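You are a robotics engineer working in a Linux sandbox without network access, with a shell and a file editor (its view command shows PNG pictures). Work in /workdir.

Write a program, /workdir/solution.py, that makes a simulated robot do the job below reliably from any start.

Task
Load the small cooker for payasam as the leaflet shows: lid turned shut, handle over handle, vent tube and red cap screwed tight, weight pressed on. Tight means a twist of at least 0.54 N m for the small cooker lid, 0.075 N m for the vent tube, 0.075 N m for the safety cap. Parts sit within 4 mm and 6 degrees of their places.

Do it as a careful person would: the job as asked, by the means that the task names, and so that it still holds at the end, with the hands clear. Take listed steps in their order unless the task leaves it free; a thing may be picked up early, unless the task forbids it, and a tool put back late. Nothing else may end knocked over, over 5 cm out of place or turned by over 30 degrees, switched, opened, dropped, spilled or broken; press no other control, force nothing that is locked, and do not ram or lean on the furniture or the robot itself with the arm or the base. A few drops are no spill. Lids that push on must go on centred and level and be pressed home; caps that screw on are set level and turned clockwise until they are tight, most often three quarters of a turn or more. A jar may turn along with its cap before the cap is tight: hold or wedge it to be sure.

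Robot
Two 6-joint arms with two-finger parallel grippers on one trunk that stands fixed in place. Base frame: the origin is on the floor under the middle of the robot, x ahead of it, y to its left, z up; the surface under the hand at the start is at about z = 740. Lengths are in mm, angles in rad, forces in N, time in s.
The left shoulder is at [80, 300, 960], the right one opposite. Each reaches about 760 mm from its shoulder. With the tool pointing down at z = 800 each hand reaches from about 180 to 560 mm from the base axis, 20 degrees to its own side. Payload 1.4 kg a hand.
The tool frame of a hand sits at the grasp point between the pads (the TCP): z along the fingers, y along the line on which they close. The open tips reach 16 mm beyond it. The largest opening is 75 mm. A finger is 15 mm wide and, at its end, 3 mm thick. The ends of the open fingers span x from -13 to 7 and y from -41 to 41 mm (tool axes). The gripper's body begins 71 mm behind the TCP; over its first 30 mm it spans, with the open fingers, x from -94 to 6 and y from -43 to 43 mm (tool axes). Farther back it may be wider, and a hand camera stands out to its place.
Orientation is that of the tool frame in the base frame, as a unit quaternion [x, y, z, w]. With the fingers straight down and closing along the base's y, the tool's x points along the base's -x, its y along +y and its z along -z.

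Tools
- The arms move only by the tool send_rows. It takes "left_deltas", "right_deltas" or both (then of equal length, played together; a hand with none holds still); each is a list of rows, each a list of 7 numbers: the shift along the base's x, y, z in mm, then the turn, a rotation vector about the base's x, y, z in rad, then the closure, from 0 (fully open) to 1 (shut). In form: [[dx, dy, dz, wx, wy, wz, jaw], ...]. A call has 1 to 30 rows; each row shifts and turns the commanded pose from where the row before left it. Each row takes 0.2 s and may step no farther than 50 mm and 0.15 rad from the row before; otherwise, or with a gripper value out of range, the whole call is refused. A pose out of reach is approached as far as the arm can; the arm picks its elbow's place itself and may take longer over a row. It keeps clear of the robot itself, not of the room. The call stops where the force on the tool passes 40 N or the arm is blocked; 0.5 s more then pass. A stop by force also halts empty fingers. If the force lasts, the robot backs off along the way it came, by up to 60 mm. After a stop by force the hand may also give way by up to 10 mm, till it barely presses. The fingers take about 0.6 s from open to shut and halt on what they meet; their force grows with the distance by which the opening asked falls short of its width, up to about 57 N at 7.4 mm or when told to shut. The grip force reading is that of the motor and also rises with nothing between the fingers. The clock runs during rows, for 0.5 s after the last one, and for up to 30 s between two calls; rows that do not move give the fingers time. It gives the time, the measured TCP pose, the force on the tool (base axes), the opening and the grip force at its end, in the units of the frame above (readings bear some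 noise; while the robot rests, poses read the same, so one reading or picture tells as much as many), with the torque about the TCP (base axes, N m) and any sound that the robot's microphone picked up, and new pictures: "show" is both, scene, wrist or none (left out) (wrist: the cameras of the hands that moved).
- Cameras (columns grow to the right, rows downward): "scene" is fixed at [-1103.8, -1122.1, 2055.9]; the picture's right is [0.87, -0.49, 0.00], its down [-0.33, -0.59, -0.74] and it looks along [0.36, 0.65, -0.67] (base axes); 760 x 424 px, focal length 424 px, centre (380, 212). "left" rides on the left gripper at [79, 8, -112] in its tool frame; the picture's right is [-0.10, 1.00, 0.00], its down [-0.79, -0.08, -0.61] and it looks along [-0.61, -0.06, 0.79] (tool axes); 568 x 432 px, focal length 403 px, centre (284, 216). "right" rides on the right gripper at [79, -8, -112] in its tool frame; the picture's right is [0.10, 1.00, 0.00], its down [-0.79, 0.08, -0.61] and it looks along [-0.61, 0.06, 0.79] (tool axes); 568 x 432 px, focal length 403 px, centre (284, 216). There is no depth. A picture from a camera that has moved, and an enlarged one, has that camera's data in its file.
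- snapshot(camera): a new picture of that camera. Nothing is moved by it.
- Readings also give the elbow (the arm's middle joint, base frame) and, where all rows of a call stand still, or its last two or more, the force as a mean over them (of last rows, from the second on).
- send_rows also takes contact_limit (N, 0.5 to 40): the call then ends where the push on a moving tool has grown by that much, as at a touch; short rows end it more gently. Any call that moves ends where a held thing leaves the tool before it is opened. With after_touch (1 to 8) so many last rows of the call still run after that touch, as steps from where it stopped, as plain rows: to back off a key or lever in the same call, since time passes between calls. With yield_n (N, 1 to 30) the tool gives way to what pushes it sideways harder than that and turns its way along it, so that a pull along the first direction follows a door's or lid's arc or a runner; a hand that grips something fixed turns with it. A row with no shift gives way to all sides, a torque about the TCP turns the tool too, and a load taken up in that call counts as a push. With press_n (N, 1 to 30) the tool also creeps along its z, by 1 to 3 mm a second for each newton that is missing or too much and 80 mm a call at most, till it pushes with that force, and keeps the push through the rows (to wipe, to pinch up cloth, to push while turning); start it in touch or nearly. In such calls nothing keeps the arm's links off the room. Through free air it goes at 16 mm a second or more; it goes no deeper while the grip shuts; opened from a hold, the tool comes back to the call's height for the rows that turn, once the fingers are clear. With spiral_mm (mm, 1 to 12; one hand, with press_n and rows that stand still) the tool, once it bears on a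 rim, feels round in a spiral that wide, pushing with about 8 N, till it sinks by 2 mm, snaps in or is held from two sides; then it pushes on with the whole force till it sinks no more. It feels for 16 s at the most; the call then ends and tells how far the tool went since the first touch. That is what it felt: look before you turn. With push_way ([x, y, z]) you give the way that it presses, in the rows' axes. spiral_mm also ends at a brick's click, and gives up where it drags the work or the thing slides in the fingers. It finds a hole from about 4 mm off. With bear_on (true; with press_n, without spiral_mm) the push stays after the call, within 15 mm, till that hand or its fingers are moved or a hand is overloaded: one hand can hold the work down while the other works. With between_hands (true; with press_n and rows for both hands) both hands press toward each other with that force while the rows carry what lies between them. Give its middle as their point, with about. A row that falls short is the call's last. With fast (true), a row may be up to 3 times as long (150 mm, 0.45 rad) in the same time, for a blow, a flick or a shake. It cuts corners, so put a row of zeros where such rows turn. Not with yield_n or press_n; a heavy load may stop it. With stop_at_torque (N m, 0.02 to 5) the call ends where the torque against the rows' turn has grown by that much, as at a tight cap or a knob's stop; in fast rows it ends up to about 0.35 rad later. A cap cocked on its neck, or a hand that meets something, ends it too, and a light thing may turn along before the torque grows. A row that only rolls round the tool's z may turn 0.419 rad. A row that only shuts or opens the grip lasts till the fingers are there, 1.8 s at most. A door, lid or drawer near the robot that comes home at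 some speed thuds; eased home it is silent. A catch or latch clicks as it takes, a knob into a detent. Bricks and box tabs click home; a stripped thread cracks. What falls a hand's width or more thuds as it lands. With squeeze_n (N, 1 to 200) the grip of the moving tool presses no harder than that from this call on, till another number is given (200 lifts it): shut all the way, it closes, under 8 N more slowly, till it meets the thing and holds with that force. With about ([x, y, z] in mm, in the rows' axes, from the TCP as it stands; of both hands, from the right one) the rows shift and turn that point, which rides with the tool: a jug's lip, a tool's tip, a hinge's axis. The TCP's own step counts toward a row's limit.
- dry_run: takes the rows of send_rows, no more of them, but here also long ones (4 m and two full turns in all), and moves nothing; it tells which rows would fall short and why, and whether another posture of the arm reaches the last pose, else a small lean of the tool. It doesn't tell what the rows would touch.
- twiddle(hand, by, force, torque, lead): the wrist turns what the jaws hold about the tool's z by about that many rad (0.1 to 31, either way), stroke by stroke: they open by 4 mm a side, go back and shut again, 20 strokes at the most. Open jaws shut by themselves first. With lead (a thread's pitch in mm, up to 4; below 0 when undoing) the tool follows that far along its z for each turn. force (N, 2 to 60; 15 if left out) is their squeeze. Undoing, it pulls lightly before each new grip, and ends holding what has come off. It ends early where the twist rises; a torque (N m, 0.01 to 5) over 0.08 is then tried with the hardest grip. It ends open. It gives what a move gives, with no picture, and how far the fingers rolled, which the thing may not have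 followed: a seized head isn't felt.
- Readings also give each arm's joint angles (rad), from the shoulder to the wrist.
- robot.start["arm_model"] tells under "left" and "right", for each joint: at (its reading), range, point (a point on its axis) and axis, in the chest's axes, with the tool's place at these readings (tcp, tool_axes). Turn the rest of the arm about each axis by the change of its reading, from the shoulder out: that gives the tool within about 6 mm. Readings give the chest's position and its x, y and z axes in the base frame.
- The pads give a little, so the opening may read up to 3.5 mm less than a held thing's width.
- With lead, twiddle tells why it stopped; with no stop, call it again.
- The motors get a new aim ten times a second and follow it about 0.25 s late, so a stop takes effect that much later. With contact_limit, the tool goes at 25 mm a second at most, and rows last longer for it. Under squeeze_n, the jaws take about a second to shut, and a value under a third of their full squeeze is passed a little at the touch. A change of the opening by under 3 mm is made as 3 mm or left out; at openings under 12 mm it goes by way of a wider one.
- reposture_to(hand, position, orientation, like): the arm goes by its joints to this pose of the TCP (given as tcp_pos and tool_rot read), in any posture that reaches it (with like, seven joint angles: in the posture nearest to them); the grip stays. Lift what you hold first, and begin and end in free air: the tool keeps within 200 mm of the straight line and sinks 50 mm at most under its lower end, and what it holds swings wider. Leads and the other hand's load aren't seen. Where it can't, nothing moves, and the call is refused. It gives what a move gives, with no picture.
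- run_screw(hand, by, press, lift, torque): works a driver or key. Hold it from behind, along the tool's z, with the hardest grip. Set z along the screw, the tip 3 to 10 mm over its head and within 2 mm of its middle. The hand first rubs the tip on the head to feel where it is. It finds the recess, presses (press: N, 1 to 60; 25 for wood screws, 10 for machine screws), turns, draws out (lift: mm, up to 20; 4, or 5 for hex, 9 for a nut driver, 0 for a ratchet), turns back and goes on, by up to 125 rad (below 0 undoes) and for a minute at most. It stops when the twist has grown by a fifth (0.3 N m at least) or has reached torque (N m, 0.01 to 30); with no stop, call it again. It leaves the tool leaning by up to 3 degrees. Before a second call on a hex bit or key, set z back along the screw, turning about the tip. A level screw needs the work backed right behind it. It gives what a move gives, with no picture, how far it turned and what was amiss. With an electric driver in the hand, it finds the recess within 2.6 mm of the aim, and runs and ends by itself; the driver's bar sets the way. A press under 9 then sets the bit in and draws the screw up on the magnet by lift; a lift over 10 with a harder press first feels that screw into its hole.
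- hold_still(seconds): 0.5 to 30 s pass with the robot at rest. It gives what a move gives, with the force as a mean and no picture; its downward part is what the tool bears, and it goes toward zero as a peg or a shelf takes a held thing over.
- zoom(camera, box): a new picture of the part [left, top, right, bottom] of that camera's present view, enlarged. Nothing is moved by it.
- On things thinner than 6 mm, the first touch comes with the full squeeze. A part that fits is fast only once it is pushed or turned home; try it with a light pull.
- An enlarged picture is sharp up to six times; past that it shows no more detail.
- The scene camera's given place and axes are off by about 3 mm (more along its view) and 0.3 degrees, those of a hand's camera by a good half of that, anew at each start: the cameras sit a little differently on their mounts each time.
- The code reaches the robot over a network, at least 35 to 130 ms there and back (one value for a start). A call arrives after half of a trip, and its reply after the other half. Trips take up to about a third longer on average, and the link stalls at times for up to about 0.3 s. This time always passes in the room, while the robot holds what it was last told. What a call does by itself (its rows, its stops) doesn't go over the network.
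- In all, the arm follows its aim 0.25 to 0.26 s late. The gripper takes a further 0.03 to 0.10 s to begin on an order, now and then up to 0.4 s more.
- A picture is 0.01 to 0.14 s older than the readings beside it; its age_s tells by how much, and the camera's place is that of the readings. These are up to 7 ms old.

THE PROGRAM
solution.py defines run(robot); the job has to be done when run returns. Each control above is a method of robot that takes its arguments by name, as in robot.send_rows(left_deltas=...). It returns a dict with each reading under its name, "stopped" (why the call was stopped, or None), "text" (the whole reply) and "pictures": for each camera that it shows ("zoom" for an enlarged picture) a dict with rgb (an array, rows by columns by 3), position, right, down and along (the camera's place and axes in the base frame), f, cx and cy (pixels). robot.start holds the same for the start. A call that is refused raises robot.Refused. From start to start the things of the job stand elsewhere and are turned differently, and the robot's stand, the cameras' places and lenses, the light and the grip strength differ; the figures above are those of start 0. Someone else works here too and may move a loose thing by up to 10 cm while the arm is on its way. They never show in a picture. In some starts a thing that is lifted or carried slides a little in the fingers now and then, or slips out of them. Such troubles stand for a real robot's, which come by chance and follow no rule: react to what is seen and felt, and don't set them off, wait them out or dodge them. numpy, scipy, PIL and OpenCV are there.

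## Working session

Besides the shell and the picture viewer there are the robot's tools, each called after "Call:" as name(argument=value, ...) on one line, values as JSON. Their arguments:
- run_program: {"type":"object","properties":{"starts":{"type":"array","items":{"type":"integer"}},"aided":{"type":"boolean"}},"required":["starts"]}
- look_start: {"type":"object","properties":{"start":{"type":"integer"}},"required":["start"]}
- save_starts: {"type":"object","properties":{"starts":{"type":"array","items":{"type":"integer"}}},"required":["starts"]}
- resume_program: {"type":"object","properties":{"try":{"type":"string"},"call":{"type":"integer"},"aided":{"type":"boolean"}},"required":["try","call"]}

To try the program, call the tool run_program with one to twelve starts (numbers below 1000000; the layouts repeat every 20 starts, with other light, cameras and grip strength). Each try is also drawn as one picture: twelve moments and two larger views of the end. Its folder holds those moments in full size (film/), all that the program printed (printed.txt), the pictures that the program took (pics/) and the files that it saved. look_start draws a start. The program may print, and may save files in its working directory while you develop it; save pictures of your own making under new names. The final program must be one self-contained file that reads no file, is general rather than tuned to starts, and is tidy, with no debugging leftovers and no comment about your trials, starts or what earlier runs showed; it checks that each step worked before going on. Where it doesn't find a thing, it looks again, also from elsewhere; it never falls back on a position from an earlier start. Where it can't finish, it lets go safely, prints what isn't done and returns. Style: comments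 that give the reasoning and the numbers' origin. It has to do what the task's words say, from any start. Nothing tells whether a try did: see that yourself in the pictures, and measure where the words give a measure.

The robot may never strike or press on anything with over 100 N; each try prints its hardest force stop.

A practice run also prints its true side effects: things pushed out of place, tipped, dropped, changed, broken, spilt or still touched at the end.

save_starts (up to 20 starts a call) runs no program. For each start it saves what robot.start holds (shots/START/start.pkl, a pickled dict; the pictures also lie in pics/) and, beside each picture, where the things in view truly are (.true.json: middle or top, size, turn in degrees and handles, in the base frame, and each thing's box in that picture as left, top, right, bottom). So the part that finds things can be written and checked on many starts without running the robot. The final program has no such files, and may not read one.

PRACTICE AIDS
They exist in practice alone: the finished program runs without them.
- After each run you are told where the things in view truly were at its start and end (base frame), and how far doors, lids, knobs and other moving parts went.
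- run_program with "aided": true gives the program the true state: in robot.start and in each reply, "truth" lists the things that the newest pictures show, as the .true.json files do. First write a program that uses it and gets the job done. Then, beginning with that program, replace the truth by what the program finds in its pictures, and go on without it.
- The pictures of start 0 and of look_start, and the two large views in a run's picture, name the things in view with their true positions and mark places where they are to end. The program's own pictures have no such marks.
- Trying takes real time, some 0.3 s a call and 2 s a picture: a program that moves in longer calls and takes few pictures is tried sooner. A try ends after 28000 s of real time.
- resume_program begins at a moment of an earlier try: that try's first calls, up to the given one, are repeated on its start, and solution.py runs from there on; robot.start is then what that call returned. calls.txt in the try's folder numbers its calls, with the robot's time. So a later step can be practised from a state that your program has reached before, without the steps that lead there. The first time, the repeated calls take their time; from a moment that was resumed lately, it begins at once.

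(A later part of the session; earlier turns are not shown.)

Call:
run_program(starts=[0,1,2], aided=true)

```text
start 0: the program ran to its end; ended at 664 s after 267 calls; force stops 0; side effects: none; picture: runs/029_start0/film.png
truly, at the start (base frame, mm): small cooker middle [395.0, -180.0, 801.0], turned 180.0 degrees; cooker grid middle [454.0, 11.0, 753.0], turned 84.0 degrees; dal pan middle [310.0, -365.0, 762.0], turned 90.0 degrees; jaggery pan middle [460.0, -365.0, 762.0], turned 90.0 degrees; pan cover middle [295.0, 29.0, 757.0], turned 84.0 degrees; rubber gasket middle [439.0, -609.0, 749.0], turned -110.0 degrees; small cooker lid middle [397.0, 215.0, 769.0], turned -96.0 degrees; vent tube middle [561.0, -339.0, 750.0], turned 65.0 degrees; safety cap middle [418.0, -455.0, 751.0], turned -110.0 degrees; whistle weight middle [222.0, -461.0, 752.0], turned 89.0 degrees; green tray middle [390.0, 159.0, 746.0], turned -96.0 degrees; green tray middle [385.0, -505.0, 746.0], turned -90.0 degrees; cooker leaflet middle [702.0, -187.0, 873.0], turned -93.0 degrees
truly, at the end (base frame, mm): small cooker middle [327.0, -121.0, 801.0], turned 136.0 degrees; cooker grid middle [454.0, 11.0, 753.0], turned 84.0 degrees; dal pan middle [310.0, -365.0, 762.0], turned 90.0 degrees; jaggery pan middle [460.0, -365.0, 762.0], turned 90.0 degrees; pan cover middle [295.0, 29.0, 757.0], turned 84.0 degrees; rubber gasket middle [439.0, -609.0, 749.0], turned -110.0 degrees; small cooker lid middle [397.0, 215.0, 769.0], turned -96.0 degrees; vent tube middle [561.0, -339.0, 750.0], turned 65.0 degrees; safety cap middle [418.0, -455.0, 751.0], turned -110.0 degrees; whistle weight middle [222.0, -461.0, 752.0], turned 89.0 degrees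; green tray middle [385.0, -505.0, 746.0], turned -90.0 degrees; green tray middle [390.0, 159.0, 746.0], turned -96.0 degrees

start 1: the program ran to its end; ended at 154 s after 66 calls; force stops 0; side effects: sc pot is still touched; picture: runs/029_start1/film.png
truly, at the start (base frame, mm): small cooker middle [495.0, -180.0, 801.0], turned -180.0 degrees; cooker grid middle [583.0, 10.0, 753.0], turned 86.0 degrees; dal pan middle [434.0, -368.0, 762.0], turned 92.0 degrees; jaggery pan middle [583.0, -362.0, 762.0], turned 92.0 degrees; pan cover middle [441.0, 6.0, 758.0], turned -5.0 degrees; rubber gasket middle [517.0, -605.0, 749.0], turned 92.0 degrees; small cooker lid middle [518.0, 212.0, 769.0], turned -94.0 degrees; vent tube middle [639.0, -457.0, 754.0], turned -116.0 degrees; safety cap middle [424.0, -448.0, 751.0], turned -3.0 degrees; whistle weight middle [402.0, -534.0, 756.0], turned 28.0 degrees; green tray middle [513.0, 156.0, 746.0], turned -94.0 degrees; green tray middle [513.0, -505.0, 746.0], turned -88.0 degrees
truly, at the end (base frame, mm): small cooker middle [495.0, -180.0, 801.0], turned -180.0 degrees; cooker grid middle [583.0, 10.0, 753.0], turned 86.0 degrees; dal pan middle [434.0, -368.0, 762.0], turned 92.0 degrees; jaggery pan middle [583.0, -362.0, 762.0], turned 92.0 degrees; pan cover middle [441.0, 6.0, 758.0], turned -5.0 degrees; rubber gasket middle [517.0, -605.0, 749.0], turned 92.0 degrees; small cooker lid middle [518.0, 212.0, 769.0], turned -94.0 degrees; vent tube middle [639.0, -457.0, 754.0], turned -116.0 degrees; safety cap middle [424.0, -448.0, 751.0], turned -3.0 degrees; whistle weight middle [402.0, -534.0, 756.0], turned 28.0 degrees; green tray middle [513.0, -505.0,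 746.0], turned -88.0 degrees; green tray middle [513.0, 156.0, 746.0], turned -94.0 degrees; cooker leaflet middle [807.0, -188.0, 873.0], turned -88.0 degrees
CRASH Trouble('the fingers met something beside the cooker')

start 2: the program ran to its end; ended at 686 s after 272 calls; force stops 0; side effects: none; picture: runs/029_start2/film.png
truly, at the start (base frame, mm): small cooker middle [445.0, -130.0, 801.0], turned -180.0 degrees; cooker grid middle [549.0, 56.0, 753.0], turned 91.0 degrees; dal pan middle [360.0, -315.0, 762.0], turned 90.0 degrees; jaggery pan middle [497.0, -302.0, 762.0], turned 90.0 degrees; pan cover middle [374.0, 56.0, 758.0], turned -30.0 degrees; rubber gasket middle [467.0, -560.0, 749.0], turned 90.0 degrees; small cooker lid middle [437.0, 308.0, 769.0], turned 144.0 degrees; vent tube middle [616.0, -338.0, 750.0], turned -80.0 degrees; safety cap middle [346.0, -500.0, 751.0], turned 104.0 degrees; whistle weight middle [373.0, -424.0, 756.0], turned -143.0 degrees; green tray middle [435.0, -455.0, 746.0], turned -90.0 degrees; green tray middle [467.0, 195.0, 746.0], turned -89.0 degrees
truly, at the end (base frame, mm): small cooker middle [329.0, -93.0, 801.0], turned 140.0 degrees; cooker grid middle [549.0, 56.0, 753.0], turned 91.0 degrees; dal pan middle [360.0, -315.0, 762.0], turned 90.0 degrees; jaggery pan middle [497.0, -302.0, 762.0], turned 90.0 degrees; pan cover middle [374.0, 56.0, 758.0], turned -30.0 degrees; rubber gasket middle [467.0, -560.0, 749.0], turned 90.0 degrees; small cooker lid middle [437.0, 308.0, 769.0], turned 144.0 degrees; vent tube middle [616.0, -338.0, 750.0], turned -80.0 degrees; safety cap middle [346.0, -500.0, 751.0], turned 104.0 degrees; whistle weight middle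 [373.0, -424.0, 756.0], turned -143.0 degrees; green tray middle [435.0, -455.0, 746.0], turned -90.0 degrees; green tray middle [467.0, 195.0, 746.0], turned -89.0 degrees
```

```bash
cd /workdir && wc -l src/*.py && cat src/10_geom.py src/20_arm.py src/40_calib.py
```

```text
  128 src/10_geom.py
  191 src/20_arm.py
  229 src/30_vision.py
  108 src/40_calib.py
  169 src/45_space.py
  108 src/50_parts.py
  172 src/55_finding.py
  203 src/60_table.py
  309 src/70_handling.py
  172 src/80_steps.py
 1789 total
import cv2
import numpy as np
from numpy.linalg import inv
from scipy.optimize import least_squares
from scipy.spatial.transform import Rotation

DEG = np.pi / 180
UP = np.array([0.0, 0.0, 1.0])
DOWN = np.diag([-1.0, 1.0, -1.0])  # fingers down, closing along y, camera toward the robot
TABLE = 740.0                      # given by the task
TRAY_FLOOR = 744.0


class Trouble(Exception):
    """A step did not come off; the caller may look again and retry."""


# ---------------------------------------------------------------- geometry

def rot(vector):
    """Rotation matrix of a rotation vector (Rodrigues' formula)."""
    return cv2.Rodrigues(np.asarray(vector, float).reshape(3, 1))[0]


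def rotvec(R):
    return Rotation.from_matrix(R).as_rotvec()


def axis_turn(axis, a):
    a = np.asarray(a, float)
    i, j = (axis + 1) % 3, (axis + 2) % 3
    R = np.zeros(a.shape + (3, 3))
    R[..., axis, axis] = 1
    R[..., i, i] = R[..., j, j] = np.cos(a)
    R[..., j, i], R[..., i, j] = np.sin(a), -np.sin(a)
    return R


def Rx(a):
    return axis_turn(0, a)


def Ry(a):
    return axis_turn(1, a)


def Rz(a):
    return axis_turn(2, a)


def pose(R=np.eye(3), p=(0, 0, 0)):
    """A 4 x 4 pose. Like most functions here it also takes whole stacks."""
    T = np.zeros(np.broadcast_shapes(np.shape(R)[:-2], np.shape(p)[:-1]) + (4, 4))
    T[..., :3, :3], T[..., :3, 3], T[..., 3, 3] = R, p, 1
    return T


def at(x=0.0, y=0.0, z=0.0):
    return pose(p=(x, y, z))


def apply(T, points):
    origin = T[:3, 3] if T.ndim == 2 else T[..., None, :3, 3]
    return np.asarray(points, float) @ T[..., :3, :3].swapaxes(-1, -2) + origin


def shifted(T, by):
    return pose(T[..., :3, :3], T[..., :3, 3] + by)


def raised(T, height):
    return shifted(T, UP * height)


def turned(T, vector, about):
    """T turned by a rotation vector about a point."""
    R = rot(vector)
    return pose(R @ T[:3, :3], about + R @ (T[:3, 3] - about))


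def norm(v):
    return np.linalg.norm(v, axis=-1)


def unit(v):
    v = np.asarray(v, float)
    return v / np.maximum(norm(v), 1e-9)[..., None]


def wrap(a):
    return (a + np.pi) % (2 * np.pi) - np.pi


def heading(a):
    """Level unit vector(s) at the angle(s) a."""
    a = np.asarray(a, float)
    return np.stack([np.cos(a), np.sin(a), np.zeros_like(a)], -1)


def bearing(v):
    return np.arctan2(v[..., 1], v[..., 0])


def angle_between(a, b):
    return np.arccos(np.clip((unit(a) * unit(b)).sum(-1), -1, 1))


def swing(a, b):
    """The shortest rotation that takes direction a to direction b."""
    return rot(unit(np.cross(a, b)) * angle_between(a, b))


def gap(A, B):
    """Shift and rotation vector that lead from pose A to pose B."""
    return B[:3, 3] - A[:3, 3], rotvec(B[:3, :3] @ A[:3, :3].T)


def line(A, B, step=30.0, turn=0.1):
    """Poses along the straight way from A (left out) to B."""
    d, w = gap(A, B)
    n = int(max(norm(d) / step, norm(w) / turn)) + 1
    share = np.arange(1, n + 1)[:, None] / n
    return pose(Rotation.from_rotvec(w * share).as_matrix() @ A[:3, :3], A[:3, 3] + d * share)


def grid_of(*ranges):
    """All combinations of the values in the ranges, one array for each range."""
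    return [values.ravel() for values in np.meshgrid(*ranges, indexing="ij")]


# ---------------------------------------------------------------- the arms

# Link lengths and joint ranges as robot.start["arm_model"] gives them. The six angles are
# counted alike for both arms: yaw, shoulder, elbow, wrist pitch, wrist swing, roll.
SHOULDER = {"left": np.array([60.0, 300.0, 960.0]), "right": np.array([60.0, -300.0, 960.0])}
UPPER_ARM, FOREARM, WRIST, ELBOW_ZERO = 264.0, 252.3, 73.9, 0.240
WRIST_IN_TOOL = np.array([-44.0, 0.0, -166.4])
Q_MIN = np.array([-2.58, -1.535, 0.035, -1.535, -1.535, -2.059])
Q_MAX = np.array([2.58, 2.059, 3.054, 1.535, 1.535, 2.059])
FULL_OPENING = 75.0


def links(side, q):
    """Places of the elbow, the wrist's pitch joint and the wrist's centre."""
    yaw, shoulder, elbow, wrist = np.moveaxis(q[..., :4, None], -2, 0)
    out = heading(yaw[..., 0])
    points = [SHOULDER[side] + 20 * out]
    for length, lean in (UPPER_ARM, shoulder), (FOREARM, shoulder + elbow - ELBOW_ZERO), (WRIST, shoulder + elbow + wrist):
        points.append(points[-1] + length * (np.sin(lean) * out + np.cos(lean) * UP))
    return points[1:]


def forward(side, q):
    """Tool pose at the joint angles q."""
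    R = Rz(q[..., 0]) @ Ry(q[..., 1:4].sum(-1) - np.pi) @ Rx(q[..., 4]) @ Rz(q[..., 5]) @ DOWN
    return pose(R, links(side, q)[2] - R @ WRIST_IN_TOOL)


def inverse(side, T):
    """Joint angles for a tool pose. Beyond the reach the elbow angle comes out negative."""
    wrist = T[..., :3, :3] @ WRIST_IN_TOOL + T[..., :3, 3] - SHOULDER[side]
    yaw = bearing(wrist)
    M = Rz(-yaw) @ T[..., :3, :3]
    side_swing = np.arcsin(np.clip(M[..., 1, 2], -1, 1))
    pitch = np.arctan2(-M[..., 0, 2], -M[..., 2, 2])
    roll = bearing((Rx(-side_swing) @ Ry(-pitch) @ M @ DOWN)[..., 0])
    out = norm(wrist[..., :2]) + WRIST * np.sin(pitch) - 20
    up = wrist[..., 2] + WRIST * np.cos(pitch)
    cosine = (out ** 2 + up ** 2 - UPPER_ARM ** 2 - FOREARM ** 2) / (2 * UPPER_ARM * FOREARM)
    bend = np.arccos(np.clip(cosine, -1, 1))
    shoulder = np.arctan2(out, up) - np.arctan2(FOREARM * np.sin(bend), UPPER_ARM + FOREARM * np.cos(bend))
    elbow = bend + ELBOW_ZERO
    return np.stack([yaw, shoulder, np.where(cosine < 0.99, elbow, -cosine),
                     pitch + np.pi - shoulder - elbow, side_swing, roll], -1)


def sag(q):
    """How far the wrist joints give under the hand's own weight (fitted to camera poses)."""
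    give = np.zeros_like(q)
    give[..., 3], give[..., 4] = 0.57 * DEG * np.sin(q[..., 1:4].sum(-1)), -0.35 * DEG * np.sin(q[..., 4])
    return give


def camera_mount(side):
    """The hand camera's nominal pose in the tool frame (from the task's figures)."""
    s = 1 if side == "left" else -1
    u, _, v = np.linalg.svd([[-0.097 * s, -0.7872, -0.609], [0.9953, -0.077 * s, -0.0595 * s],
                             [0, -0.6118, 0.791]])
    return pose(u @ v, [79, 8 * s, -112.3])


class Hand:
    """One arm. Its callers deal in true poses; the errors of the readings are undone here."""

    def __init__(self, rig, side):
        self.rig, self.side = rig, side
        self.offsets = np.zeros(6)   # true joint angles less those read
        self.shift = np.zeros(3)     # what remains of the error of the tool's place
        self.drift = 0.0             # the share of that in height which was found after the calibration
        self.mount = camera_mount(side)
        self.jaw = 0.0
        self.whole = None            # the newest picture that is not enlarged

    def read(self, name):
        return np.array(self.rig.reply[f"{self.side}_{name}"], float)

    @property
    def width(self):
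        return float(self.read("gripper_width"))

    @property
    def force(self):
        return self.read("contact_force")

    @property
    def read_pose(self):
        return pose(Rotation.from_quat(self.read("tool_rot")).as_matrix(), self.read("tcp_pos"))

    @property
    def joints(self):
        return inverse(self.side, self.read_pose)

    @property
    def tool(self):
        return self.tool_at(self.joints)

    def tool_at(self, q):
        return shifted(forward(self.side, q + self.offsets + sag(q)), self.shift)

    def correct_height(self, error):
        """Takes note that the tool is that much lower than reckoned. In all that is never over 7 mm."""
        change = np.clip(self.drift - error, -7, 7) - self.drift
        self.drift, self.shift = self.drift + change, self.shift + UP * change

    def joints_for(self, T):
        q = inverse(self.side, shifted(T, -self.shift)) - self.offsets
        return q - sag(q)

    def margin(self, T):
        """Least distance (rad) of a joint from its stop at the pose T; negative if out of reach."""
        q = self.joints_for(T)
        return np.minimum(q - Q_MIN, Q_MAX - q).min(-1)

    def rows(self, path):
        """Rows that lead from the present readings through the true poses of path."""
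        rows, last = [], self.read_pose
        for T in path:
            for step in line(last, forward(self.side, self.joints_for(T)), 48.0, 0.145):
                rows.append([*np.concatenate(gap(last, step)).tolist(), self.jaw])
                last = step
        return rows

    def send(self, rows, **options):
        """Plays rows; gives the reason why they were cut short, or None."""
        for k in range(0, len(rows), 30):
            reply = self.rig.call("send_rows", **{self.side + "_deltas": rows[k:k + 30]}, **options)
            if reply["stopped"] or "out of reach" in reply["text"]:
                return reply["stopped"] or "out of reach"
        return None

    def rest(self, rows=1):
        return [[0.0] * 6 + [self.jaw]] * rows

    def follow(self, path, **options):
        return self.send(self.rows(path), **options)

    def move(self, T, step=30.0, **options):
        """A straight move. A last row at rest lets the lagging arm arrive before it is read."""
        return self.follow([*line(self.tool, T, step), T], **options)

    def settle(self, T, within=0.6, tries=3):
        """Friction leaves the arm a millimetre or two off its aim: nudge it until it reads right."""
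        for _ in range(tries):
            d, w = gap(self.tool, T)
            if norm(d) < within and norm(w) < within * DEG:
                break
            self.move(T)
        return norm(gap(self.tool, T)[0])

    def open_to(self, width):
        self.jaw = float(np.clip(1 - width / FULL_OPENING, 0, 1))
        self.send(self.rest())

    def grip(self, force=200):
        self.jaw = 1.0
        self.send(self.rest(3), squeeze_n=force)
        return self.width

    def look(self):
        """A picture after a row at rest, so that the arm has stopped creeping and the readings go with it."""
        self.send(self.rest(), show="wrist")
        self.whole = self.rig.reply["pictures"][self.side]
        return View(self, self.whole)

    def zoom(self, centre, radius):
        """An enlarged view of a ball in space; six times is as far as the detail goes."""
        local = apply(inv(self.tool @ self.mount), centre)
        whole = self.whole
        rows, columns = whole["rgb"].shape[:2]
        half = np.clip(whole["f"] * radius / local[2], rows / 12, rows / 2) * np.array([columns / rows, 1])
        middle = np.clip(whole["f"] * local[:2] / local[2] + [whole["cx"], whole["cy"]], half, [columns, rows] - half)
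        box = [int(round(v)) for v in (*(middle - half), *(middle + half))]
        return View(self, self.rig.robot.zoom(camera=self.side, box=box)["pictures"]["zoom"])


class Rig:
    """The robot with its newest readings."""

    def __init__(self, robot):
        self.robot, self.reply = robot, robot.start
        self.left, self.right = Hand(self, "left"), Hand(self, "right")
        self.hands = (self.left, self.right)

    def call(self, control, **arguments):
        self.reply = getattr(self.robot, control)(**arguments)
        return self.reply

    def other(self, hand):
        return self.right if hand is self.left else self.left


# ---------------------------------------------------------------- calibration

TRAY_HALF, TRAY_CORNER, TRAY_RIM = np.array([150.0, 210.0]), 15.0, 750.2
HOME = {"left": np.array([308.0, 300.0, 1010.0]), "right": np.array([308.0, -300.0, 1010.0])}


def tray_outline(view):
    """Rays to the points of a picture where green borders on wood."""
    green = view.greenness()
    contours, _ = cv2.findContours((green > 0.02).astype(np.uint8), cv2.RETR_LIST, cv2.CHAIN_APPROX_NONE)
    uv = np.concatenate([np.zeros((0, 2))] + [c[::6, 0] for c in contours if len(c) > 60])
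    if not len(uv):
        return np.zeros((0, 3))
    inward = unit(sample(np.dstack(np.gradient(blurred(green, 2))[::-1]), uv))
    keep = sample(cv2.erode(view.free, np.ones((9, 9))), uv) > 0.99
    for distance in (3, 12):
        keep &= (sample(green, uv + distance * inward) > 0.1) & (sample(green, uv - 0.8 * distance * inward) < -0.06)
    for _ in range(2):
        rise = np.maximum(sample(green, uv + 0.5 * inward) - sample(green, uv - 0.5 * inward), 0.02)
        uv = uv - inward * np.clip((sample(green, uv) - 0.02) / rise, -1, 1)[:, None]
    return view.local_rays(uv[keep])


def outside_tray(points, tray, inset=0.0):
    """Signed distance of points from the outline of a tray (x, y, yaw), seen from above."""
    local = np.abs((points[..., :2] - tray[:2]) @ Rz(tray[2])[:2, :2]) - (TRAY_HALF - TRAY_CORNER - inset)
    return norm(np.maximum(local, 0)) + np.minimum(local.max(-1), 0) - TRAY_CORNER


def outline_misses(camera, rays, trays):
    """By what angle the rays miss the nearer tray's outline: its rim, or its foot if that shows."""
    d = rays @ camera[:3, :3].T
    rim, foot = ((z - camera[2, 3]) / np.minimum(d[:, 2], -0.05) for z in (TRAY_RIM, TABLE))
    misses = np.array([np.minimum(outside_tray(camera[:3, 3] + d * rim[:, None], tray) / rim,
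                                  outside_tray(camera[:3, 3] + d * foot[:, None], tray, 1.7) / foot) for tray in trays])
    return misses[np.abs(misses).argmin(0), np.arange(len(rays))]


def rough_tray(views, side):
    """Middle of the tray on that hand's side: where a tray's area covers the most green."""
    xs, ys = np.arange(100, 900, 10.0), np.arange(-900, 900, 10.0)
    ground = np.stack([*np.meshgrid(xs, ys, indexing="ij"), np.full((len(xs), len(ys)), TRAY_FLOOR)], -1)
    votes = np.zeros(ground.shape[:2], np.float32)
    for view in views:
        green = sample(view.greenness() * view.free, view.project(ground))
        votes += 1.0 * (green > 0.1) - 1.0 * (green < -0.1)
    cover = cv2.blur(np.sign(votes), (42, 30))
    cover[:, (ys < 0) if side == "left" else (ys > -100)] = 0
    i, j = np.unravel_index(blurred(cover, 1.5).argmax(), cover.shape)
    if cover[i, j] < 0.1:
        raise Trouble(f"no tray in sight on the {side}")
    return np.array([xs[i], ys[j], 0.0])


def calibrate_mount(hand, views):
    """Finds how the camera sits on its mount from where it sees the open fingers."""
    seen = [FINGER_FRONT[:-1], FINGER_BACK[:3]]
    outline = np.concatenate([polyline((part + [0, FULL_OPENING / 2, 0]) * [1, s, 1], 2.0)
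                              for part in seen for s in (1, -1)])
    frames = []
    for view in views:
        frame = View.__new__(View)
        frame.__dict__.update(view.__dict__, camera=hand.mount, eye=hand.mount[:3, 3],
                              free=np.ones_like(view.free), _edge_maps={})
        frames.append(frame)
    found = fit(lambda eye: outline, frames, np.eye(4), (1.2, 1.2, 1.2), (0.1, 0.1, 0.1), about=hand.mount[:3, 3])
    hand.mount = inv(found.T) @ hand.mount
    return found


def calibrate(rig, views, trays):
    """Fits both arms' joint offsets and the trays' places to the outlines in the views.

    Gives the trays and the median miss in pixels. The priors follow the task's words: the wrist
    is off by degrees, the tool's place only by millimetres, least so in the starting posture.
    """
    outlines = [tray_outline(view) for view in views]
    spread = np.array([0.5, 0.5, 0.5, 4, 4, 4]) * DEG
    mounts = [hand.mount for hand in rig.hands]
    homes = [inverse(hand.side, pose(DOWN, HOME[hand.side])) for hand in rig.hands]

    def take(x):
        for hand, own, mount, home in zip(rig.hands, x[:24].reshape(2, 12), mounts, homes):
            hand.offsets = own[:6] * spread
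            hand.shift = HOME[hand.side] - forward(hand.side, home + hand.offsets)[:3, 3] + 2.5 * own[6:9]
            hand.mount, hand.drift = mount @ pose(rot(0.15 * DEG * own[9:])), 0.0
        return np.array(trays) + x[24:].reshape(2, 3) * [50, 50, 0.1]

    def misses(x):
        placed = take(x)
        return [view.f * outline_misses(view.hand.tool_at(view.joints) @ view.hand.mount, rays, placed)
                for view, rays in zip(views, outlines)]

    def cost(x, scale):
        # All points of a view share its pose's error, so a view counts as about eight readings.
        robust = [np.sign(m) * np.sqrt(np.log1p((m / scale) ** 2) * 8 / max(len(m), 40)) for m in misses(x)]
        return np.concatenate(robust + [x * min(1.0, 3.0 / scale)])

    x = np.zeros(30)
    for scale in (30, 10, 3, 1):
        x = least_squares(cost, x, args=(scale,), method="lm", max_nfev=8 * 31).x
    worst = max(np.median(np.abs(np.concatenate([m for m, view in zip(misses(x), views) if view.hand is hand])))
                for hand in rig.hands)
    for view in views:
        view.update()
    return take(x), worst
```

```bash
cd /workdir && cat tools/cal2.py tools/cal3.py tools/cal4.py tools/replay.py; cat exp/m2.py exp/trace.py exp/logger.py
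```

```text
import sys; sys.path.insert(0,'/workdir/tools')
from replay import *
def campose(p): 
    u,_,v=np.linalg.svd(np.array([p['right'],p['down'],p['along']]).T); return pose(u@v,p['position'])
def exactq(r,c):
    n,kw,rep=r.log[c-1]; s=kw['camera']; h=getattr(r.rig,s); keep=r.rig.reply; r.rig.reply=r.start
    m=inv(h.read_pose)@campose(r.start['pictures'][s]); r.rig.reply=keep
    return inverse(s,campose(rep['pictures'][s])@inv(m))
def collect(run):
    r=Rec(run); obs=[]; seen=set(); views=[]
    for i,(n,kw,rep) in enumerate(r.log):
        if n!='snapshot': continue
        c=i+1; v=r.view(c); q=exactq(r,c); key=(v.hand.side,*np.round(q/DEG/5))
        if key in seen and len(views)>=16: continue
        if len(views)>45: break
        seen.add(key); tr=r.truth(c); views.append((c,v.hand.side,v.joints,q,tray_outline(v),v.f))
        for n,p in PARTS.items():
            if p.small or TN[n] not in tr: continue
            t=tr[TN[n]]; T=tpose(t); m=apply(T,UP*p.circles[0][1])
            if t['tilt']>0 or T[2,3]>745.5 or v.sees(apply(T,p.shape(UP*300)[:,0])).mean()<0.4 or norm(m-v.eye)>420: continue
            F=fit(p.shape,[v],T,(6,6,5),(1.5,1.5,1.5*p.handled),m)
            if F.support>0.65: obs.append((c,v.hand.side,q,n,apply(inv(v.camera),apply(F.T,UP*p.circles[0][1])),F.T[:3,2]@v.camera[:3,:3],m))
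    tr=r.truth(40); return dict(obs=obs,views=views,cal=r.extra['cal'],trays=[[*tr[k]['centre'][:2],tr[k]['yaw']*DEG+np.pi/2] for k in('trayL','trayR')])
if __name__=='__main__':
    pickle.dump({run:collect(run) for run in sys.argv[1:]},open('/tmp/cal2.pkl','wb'))
import sys; sys.path.insert(0,'/workdir/tools')
from replay import *
D=pickle.load(open('/tmp/cal2.pkl','rb'))
class V:
    def __init__(s,h,q,rays,f): s.hand,s.joints,s.rays,s.f=h,q,rays,f
    def update(s): pass
import dev; G=dev.calibrate.__globals__; G['tray_outline']=lambda v:v.rays
def score(rig,obs):
    out=[]
    for h in rig.hands:
        o=[x for x in obs if x[1]==h.side]; E=[]
        for c,s,q,n,p,z,m in o:
            C=h.tool_at(q)@h.mount; E.append([*(apply(C,p)-m),*(C[:3,:3]@z)[:2]/DEG,angle_between(C[:3,3]-m,UP)/DEG])
        E=np.array(E); k=E[:,5]>25
        out+=[*E[:,:3].mean(0),norm(E[:,:2]-E[:,:2].mean(0)).mean(),E[:,2].std(),norm(E[k,3:5]).mean()]
    return np.array(out)
def test(exact,n,verbose=False):
    S=[]
    for run,d in D.items():
        rig=Rig(FakeRobot({}))
        for h,c in zip(rig.hands,d['cal']): h.mount=c[2]
        vs=[V(getattr(rig,s),q if exact else q0,rays,f) for c,s,q0,q,rays,f in d['views'][:n] if len(rays)]
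        tr,miss=calibrate(rig,vs,d['trays']); s=score(rig,d['obs']); S.append(s)
        if verbose: print(run,f'{miss:.2f}',s.round(1),np.round(np.r_[rig.left.offsets[:3],rig.right.offsets[:3]]/DEG,1))
    print(exact,n,np.sqrt((np.array(S)**2).mean(0)).round(2))
if __name__=='__main__':
    print('per hand: mean xyz, xy scatter, z scatter, tilt'); test(0,16); test(1,16,1); test(1,50,1)
import sys; sys.path.insert(0,'/workdir/tools')
from cal3 import *
runs=list(D); HALF0=TRAY_HALF.copy()
def cam(side,q,own,g,mount):
    s=np.zeros(6); el,pi,wr=links(side,q); out=heading(q[0]); sh=SHOULDER[side]
    s[1]=g[0]*((wr-sh)@out)/400; s[2]=g[1]*((wr-el)@out)/300; s[3]=g[2]*np.sin(q[1:4].sum()); s[4]=g[3]*np.sin(q[4])
    qq=q+own[:6]*DEG+sag(q)+s*DEG
    home=inverse(side,pose(DOWN,HOME[side])); c=HOME[side]-forward(side,home+own[:6]*DEG)[:3,3]+own[6:9]
    return shifted(forward(side,qq),c)@mount@pose(rot(own[9:12]*DEG),own[12:15])
def resid(run,x,g,parts=1,trays=1,detail=False):
    d=D[run]; G['TRAY_HALF']=HALF0+g[4]; G['TRAY_RIM']=750.2+g[5]; R=[]; P=[]; own={'left':x[:15],'right':x[15:30]}; mounts={'left':d['cal'][0][2],'right':d['cal'][1][2]}
    tr=np.array(d['trays'])+x[30:].reshape(2,3)*[1,1,DEG]
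    for c,s,q0,q,rays,f in d['views'][:16]:
        m=f*outline_misses(cam(s,q,own[s],g,mounts[s]),rays[::3],tr); R.append(m if detail else trays*np.sign(m)*np.sqrt(np.log1p(m**2)*20/max(len(m),20)))
    for c,s,q,n,p,z,m in d['obs']:
        C=cam(s,q,own[s],g,mounts[s]); e=apply(C,p)-m; los=unit(m-C[:3,3]); w=np.sin(angle_between(los,-UP))
        P.append([*(e-los*(e@los)),e@los,*(C[:3,:3]@z)[:2]/DEG*w])
    P=np.array(P)
    if detail: return np.median(np.abs(np.concatenate(R))),P
    pr=np.r_[[1,1,1,4,4,4,4,4,4,.2,.2,.2,.7,.7,.7]*2,[.5,.5,.4]*2]
    Pw=P/[.7,.7,.7,2,.3,.3]; return np.concatenate(R+[parts*(np.sign(Pw)*np.sqrt(2*np.log1p(Pw**2/2))).ravel(),x/pr])
def start(run):
    c=D[run]['cal']; return np.r_[c[0][0]/DEG,np.zeros(9),c[1][0]/DEG,np.zeros(15)]
if __name__=='__main__':
  X=[]
  for run in runs:
    x=least_squares(lambda x:resid(run,x,np.zeros(6)),start(run),method='lm',max_nfev=400).x; X.append(x); m,P=resid(run,x,np.zeros(6),detail=True)
    print(run,f'px{m:.2f} lat{np.median(norm(P[:,:3])):.2f} dep{P[:,3].mean():.1f} tilt{np.median(norm(P[:,4:])):.2f}',x[:15].round(1),x[15:30].round(1))
  f=lambda y:np.concatenate([resid(run,y[6+36*i:42+36*i],y[:6]) for i,run in enumerate(runs[:3])]+[y[:6]])
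  y=least_squares(f,np.r_[np.zeros(6),*X[:3]],method='lm',max_nfev=600).x; print('shared',y[:6])
  for i,run in enumerate(runs[:3]):
    x=y[6+36*i:42+36*i]; m,P=resid(run,x,y[:6],detail=True); print(run,f'px{m:.2f} lat{np.median(norm(P[:,:3])):.2f} dep{P[:,3].mean():.1f} tilt{np.median(norm(P[:,4:])):.2f}',x[:15].round(1),x[15:30].round(1))
import sys; sys.path.insert(0,'/workdir/tools')
from offl import *
PARTS={p.name:p for p in make_parts()}
class Rec:
    "a logged run; views are rebuilt with the logged calibration. Call numbers count from 1."
    def __init__(s,run):
        s.start,s.log,s.extra=pickle.load(open(f'/workdir/runs/{run}/log.pkl','rb')); s.rig=Rig(FakeRobot(s.start))
        for h,c in zip(s.rig.hands,s.extra['cal']): h.offsets,h.shift,h.mount=c
    def side(s,i):
        n,kw,r=s.log[i-1]; return kw.get('camera') or ('left' if 'left_deltas' in kw else 'right')
    def shots(s): return [i+1 for i,(n,kw,r) in enumerate(s.log) if n=='snapshot' or kw.get('show')]
    def view(s,i):
        n,kw,r=s.log[i-1]; h=getattr(s.rig,s.side(i)); j=i-1
        while 'left_tcp_pos' not in s.log[j][2]: j-=1
        s.rig.reply=s.log[j][2]
        h.whole=s.log[max(c for c in s.shots() if c<=i and s.side(c)==h.side)-1][2]['pictures'][h.side]
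        v=View(h,r['pictures']['zoom' if n=='zoom' else h.side])
        for f in s.extra.get('fits',[]):
            if f[0]==i: h.shift=h.shift+f[4][:3,3]-v.eye; v.update(); break
        return v
    def fits(s,i): return [f for f in s.extra['fits'] if f[0]==i]
    def survey(s): return [s.view(i) for i in s.shots()[:16]]
    def truth(s,i):
        d={}
        for n,kw,r in s.log[:i]:
            for t in r.get('truth') or []:
                nm=t['name']
                if nm=='green tray': nm='trayL' if t['centre'][1]>-100 else 'trayR'
                d[nm]=t
        return d
@traced
def run(R):
    J=begin(R); t=J.table; J.draw_near(); rng=np.random.default_rng(1); checkpoint('drawn')
    for hand in J.rig.hands:
        t.park(J.rig.other(hand)); hand.open_to(30); n=0
        own=[p for p in (J.layers[0],J.lid) ] if hand.side=='left' else [J.layers[4],J.layers[2]]
        for k in range(3000):
            if n>=44: break
            part=J.cooker if n<30 else own[n%2]
            target=part.middle; R_=Rz(bearing(target-SHOULDER[hand.side])+rng.uniform(-130,130)*DEG)@Ry(rng.uniform(-32,30)*DEG)@Rx(rng.uniform(-20,20)*DEG)@DOWN
            sight=hand.mount[:3,:3]@unit([rng.uniform(-.25,.25),-0.24,1]); T=pose(R_,target-R_@(hand.mount[:3,3]+rng.uniform(2.3*part.radius+30,330)*sight))
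            if not 20*DEG<angle_between(R_@sight,-UP)<58*DEG or merit(hand,T[None,None],t.things(),20,30)[0]==-np.inf: continue
            try: t.go(hand,T)
            except Trouble: continue
            hand.look(); n+=1
    t.park(*J.rig.hands)


import traceback, inspect as _inspect
TN={'cooker':'small cooker','grid':'cooker grid','dal pan':'dal pan','jaggery pan':'jaggery pan','pan cover':'pan cover','gasket':'rubber gasket','lid':'small cooker lid','vent tube':'vent tube','red cap':'safety cap','weight':'whistle weight'}
DEV={}
def tplace(name):
    t=DEV['R'].truth.get(TN[name])
    if t is None: return None
    c=np.array(t['centre'],float)
    return c-{'cooker':44,'lid':48}.get(name,0)*heading(t['yaw']*DEG)-UP*(t['size'][2]/2 if name not in('vent tube','red cap','weight') else 0)
def say(*a): DEV['R'].say(len(DEV['R'].log),*a)
def tell(name,rel=True):
    p=tplace(name)
    if p is None: return ''
    t=DEV['R'].truth[TN[name]]; c=tplace('cooker')
    return f"TRUE{p-(c if rel and name!='cooker' else 0)} y{t['yaw']:.0f} t{t['tilt']}"
def wrapf(owner,name,after):
    f=owner[name] if isinstance(owner,dict) else getattr(owner,name)
    def g(*a,**k):
        r=f(*a,**k); after(r,*a,**k); return r
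    if isinstance(owner,dict): owner[name]=g
    else: setattr(owner,name,g)
def who(shape):
    return next((p.name for p in DEV['J'].table.parts if p.shape is shape),getattr(shape,'__name__','?'))
def after_fit(r,shape,views,guess,*a,**k):
    caller=_inspect.stack()[2].function
    if caller in('<genexpr>','find_large','calibrate_mount'): return
    n=who(shape); e=''
    if n in TN and tplace(n) is not None:
        p=next(p for p in DEV['J'].table.parts if p.name==n); e=f"err{(apply(r.T,UP*p.height/2) if p.small else r.place)-tplace(n)}"
    say(' fit',caller,n,views[0].hand.side[0],f's{r.support:.2f} n{r.count} d{r.place-guess[:3,3]} tilt{angle_between(r.T[:3,2],UP)/DEG:.1f}',e)
    DEV['fits'].append((len(DEV['R'].log),n,r.T,guess,views[0].camera,r.support))
wrapf(globals(),'fit',after_fit)
wrapf(globals(),'find_small',lambda r,part,*a:say(' small',part.name,f's{r.support:.2f} n{r.count} tilt{angle_between(r.T[:3,2],UP)/DEG:.0f}','err',None if tplace(part.name) is None else apply(r.T,UP*part.height/2)-tplace(part.name)))
wrapf(globals(),'find_large',lambda r,part,*a:say(' large',part.name,r and f's{r.support:.2f} err{None if tplace(part.name) is None else r.place-tplace(part.name)}'))
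wrapf(globals(),'calibrate',lambda r,*a:say('calib',round(r[1],2)))
wrapf(globals(),'lower',lambda r,h,*a:say(' lower',round(r,1),h.force))
wrapf(Hand,'grip',lambda r,h,*a:say(' grip',r,h.force))
wrapf(Handler,'plan',lambda r,s,part,*a,**k:say('plan',part.name,r and f'{r.hand.side} {r.good:.2f} pick{r.pick[:3,3].round()} z{r.pick[:3,2]} place{r.place[:3,3].round()} z{r.place[:3,2]} w{r.grasp.width}'))
wrapf(Job,'inspect',lambda r,s,part,*a:say('inspect',part.name,r,*((part.place-s.cooker.place,tell(part.name)) if r else ())))
_Tinit=Trouble.__init__
def _ti(s,*a): _Tinit(s,*a); say('TROUBLE',*a)
Trouble.__init__=_ti
_Jinit=Job.__init__
def _ji(s,robot): _Jinit(s,robot); DEV['J']=s
Job.__init__=_ji
def state_of(J):
    t=J.table
    return dict(cal=[(h.offsets,h.shift,h.mount,h.drift,h.jaw) for h in J.rig.hands],T=[p.T for p in t.parts],loaded=[p.name for p in t.loaded],trays=t.trays,top=t.top,
        leaflet=t.leaflet and (t.leaflet.solids[0].low,t.leaflet.solids[0].high,t.leaflet.T))
def checkpoint(name):
    DEV['cp'][name]=(len(DEV['R'].log),pickle.dumps(state_of(DEV['J']))); say('CHECKPOINT',name)
def begin(R):
    J=Job(R); t=J.table
    if 'STATE' not in globals():
        t.survey(); checkpoint('survey'); return J
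    s=pickle.loads(STATE)
    for h,c in zip(J.rig.hands,s['cal']): h.offsets,h.shift,h.mount,h.drift,h.jaw=c; h.look()
    for p,T in zip(t.parts,s['T']): p.T=T
    t.loaded=[p for n in s['loaded'] for p in t.parts if p.name==n]; t.trays=s['trays']; t.top=s['top']
    t.furniture=[Thing("tray", TRAY_SOLIDS, pose(Rz(yaw), (x, y, TABLE))) for x, y, yaw in t.trays]
    if s['leaflet']: t.leaflet=Thing('leaflet',[Box(*np.array(s['leaflet'][:2]).T)],s['leaflet'][2])
    return J
def traced(main):
    def run(robot):
        R=DEV['R']=Logged(robot); DEV['fits']=[]; DEV['cp']={}
        try: main(R)
        except Exception as e:
            R.say('CRASH',traceback.format_exc().replace('\n','\n# ')); print('CRASH',repr(e)[:150])
        J=DEV['J']; R.save(dict(fits=DEV['fits'],cp=DEV['cp'],cal=[[h.offsets,h.shift,h.mount] for h in J.rig.hands]))
    return run


import pickle, time as _time
class Logged:
    """dev only: records every call"""
    def __init__(s, robot):
        s._r=robot; s.start=robot.start; s.Refused=robot.Refused; s.log=[]; s.f=open('log.txt','w'); s.truth={}
        s.note_truth(robot.start)
    def note_truth(s,r):
        for t in r.get('truth') or []: s.truth[t['name']]=t
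    def __getattr__(s,n):
        def call(**kw):
            r=getattr(s._r,n)(**kw); s.note_truth(r)
            s.log.append((n,kw,r))
            extra=[l for l in r['text'].split('\n') if not l.startswith(('left_','right_','chest','time','left joints','right joints')) and 'its own' not in l]
            h='left' if 'left_deltas' in kw or kw.get('hand')=='left' else 'right'
            if n not in('zoom','snapshot'):
                s.f.write(f"{len(s.log)} t{r.get('time')} {n} {h} {({k:(len(v) if k.endswith('deltas') else v) for k,v in kw.items()})} p{r.get(h+'_tcp_pos')} F{r.get(h+'_contact_force')} M{r.get(h+'_ft_torque')} w{r.get(h+'_gripper_width')} g{r.get(h+'_gripper_force')} {r['stopped'] or ''} {' | '.join(extra)}\n")
            else: s.f.write(f"{len(s.log)} {n} {kw}\n")
            s.f.flush(); return r
        return call
    def say(s,*a): s.f.write('# '+' '.join(str(x) for x in a)+'\n'); s.f.flush()
    def save(s,extra=None): pickle.dump((s.start,s.log,extra),open('log.pkl','wb'))
np.set_printoptions(suppress=True,precision=2,linewidth=200)
```

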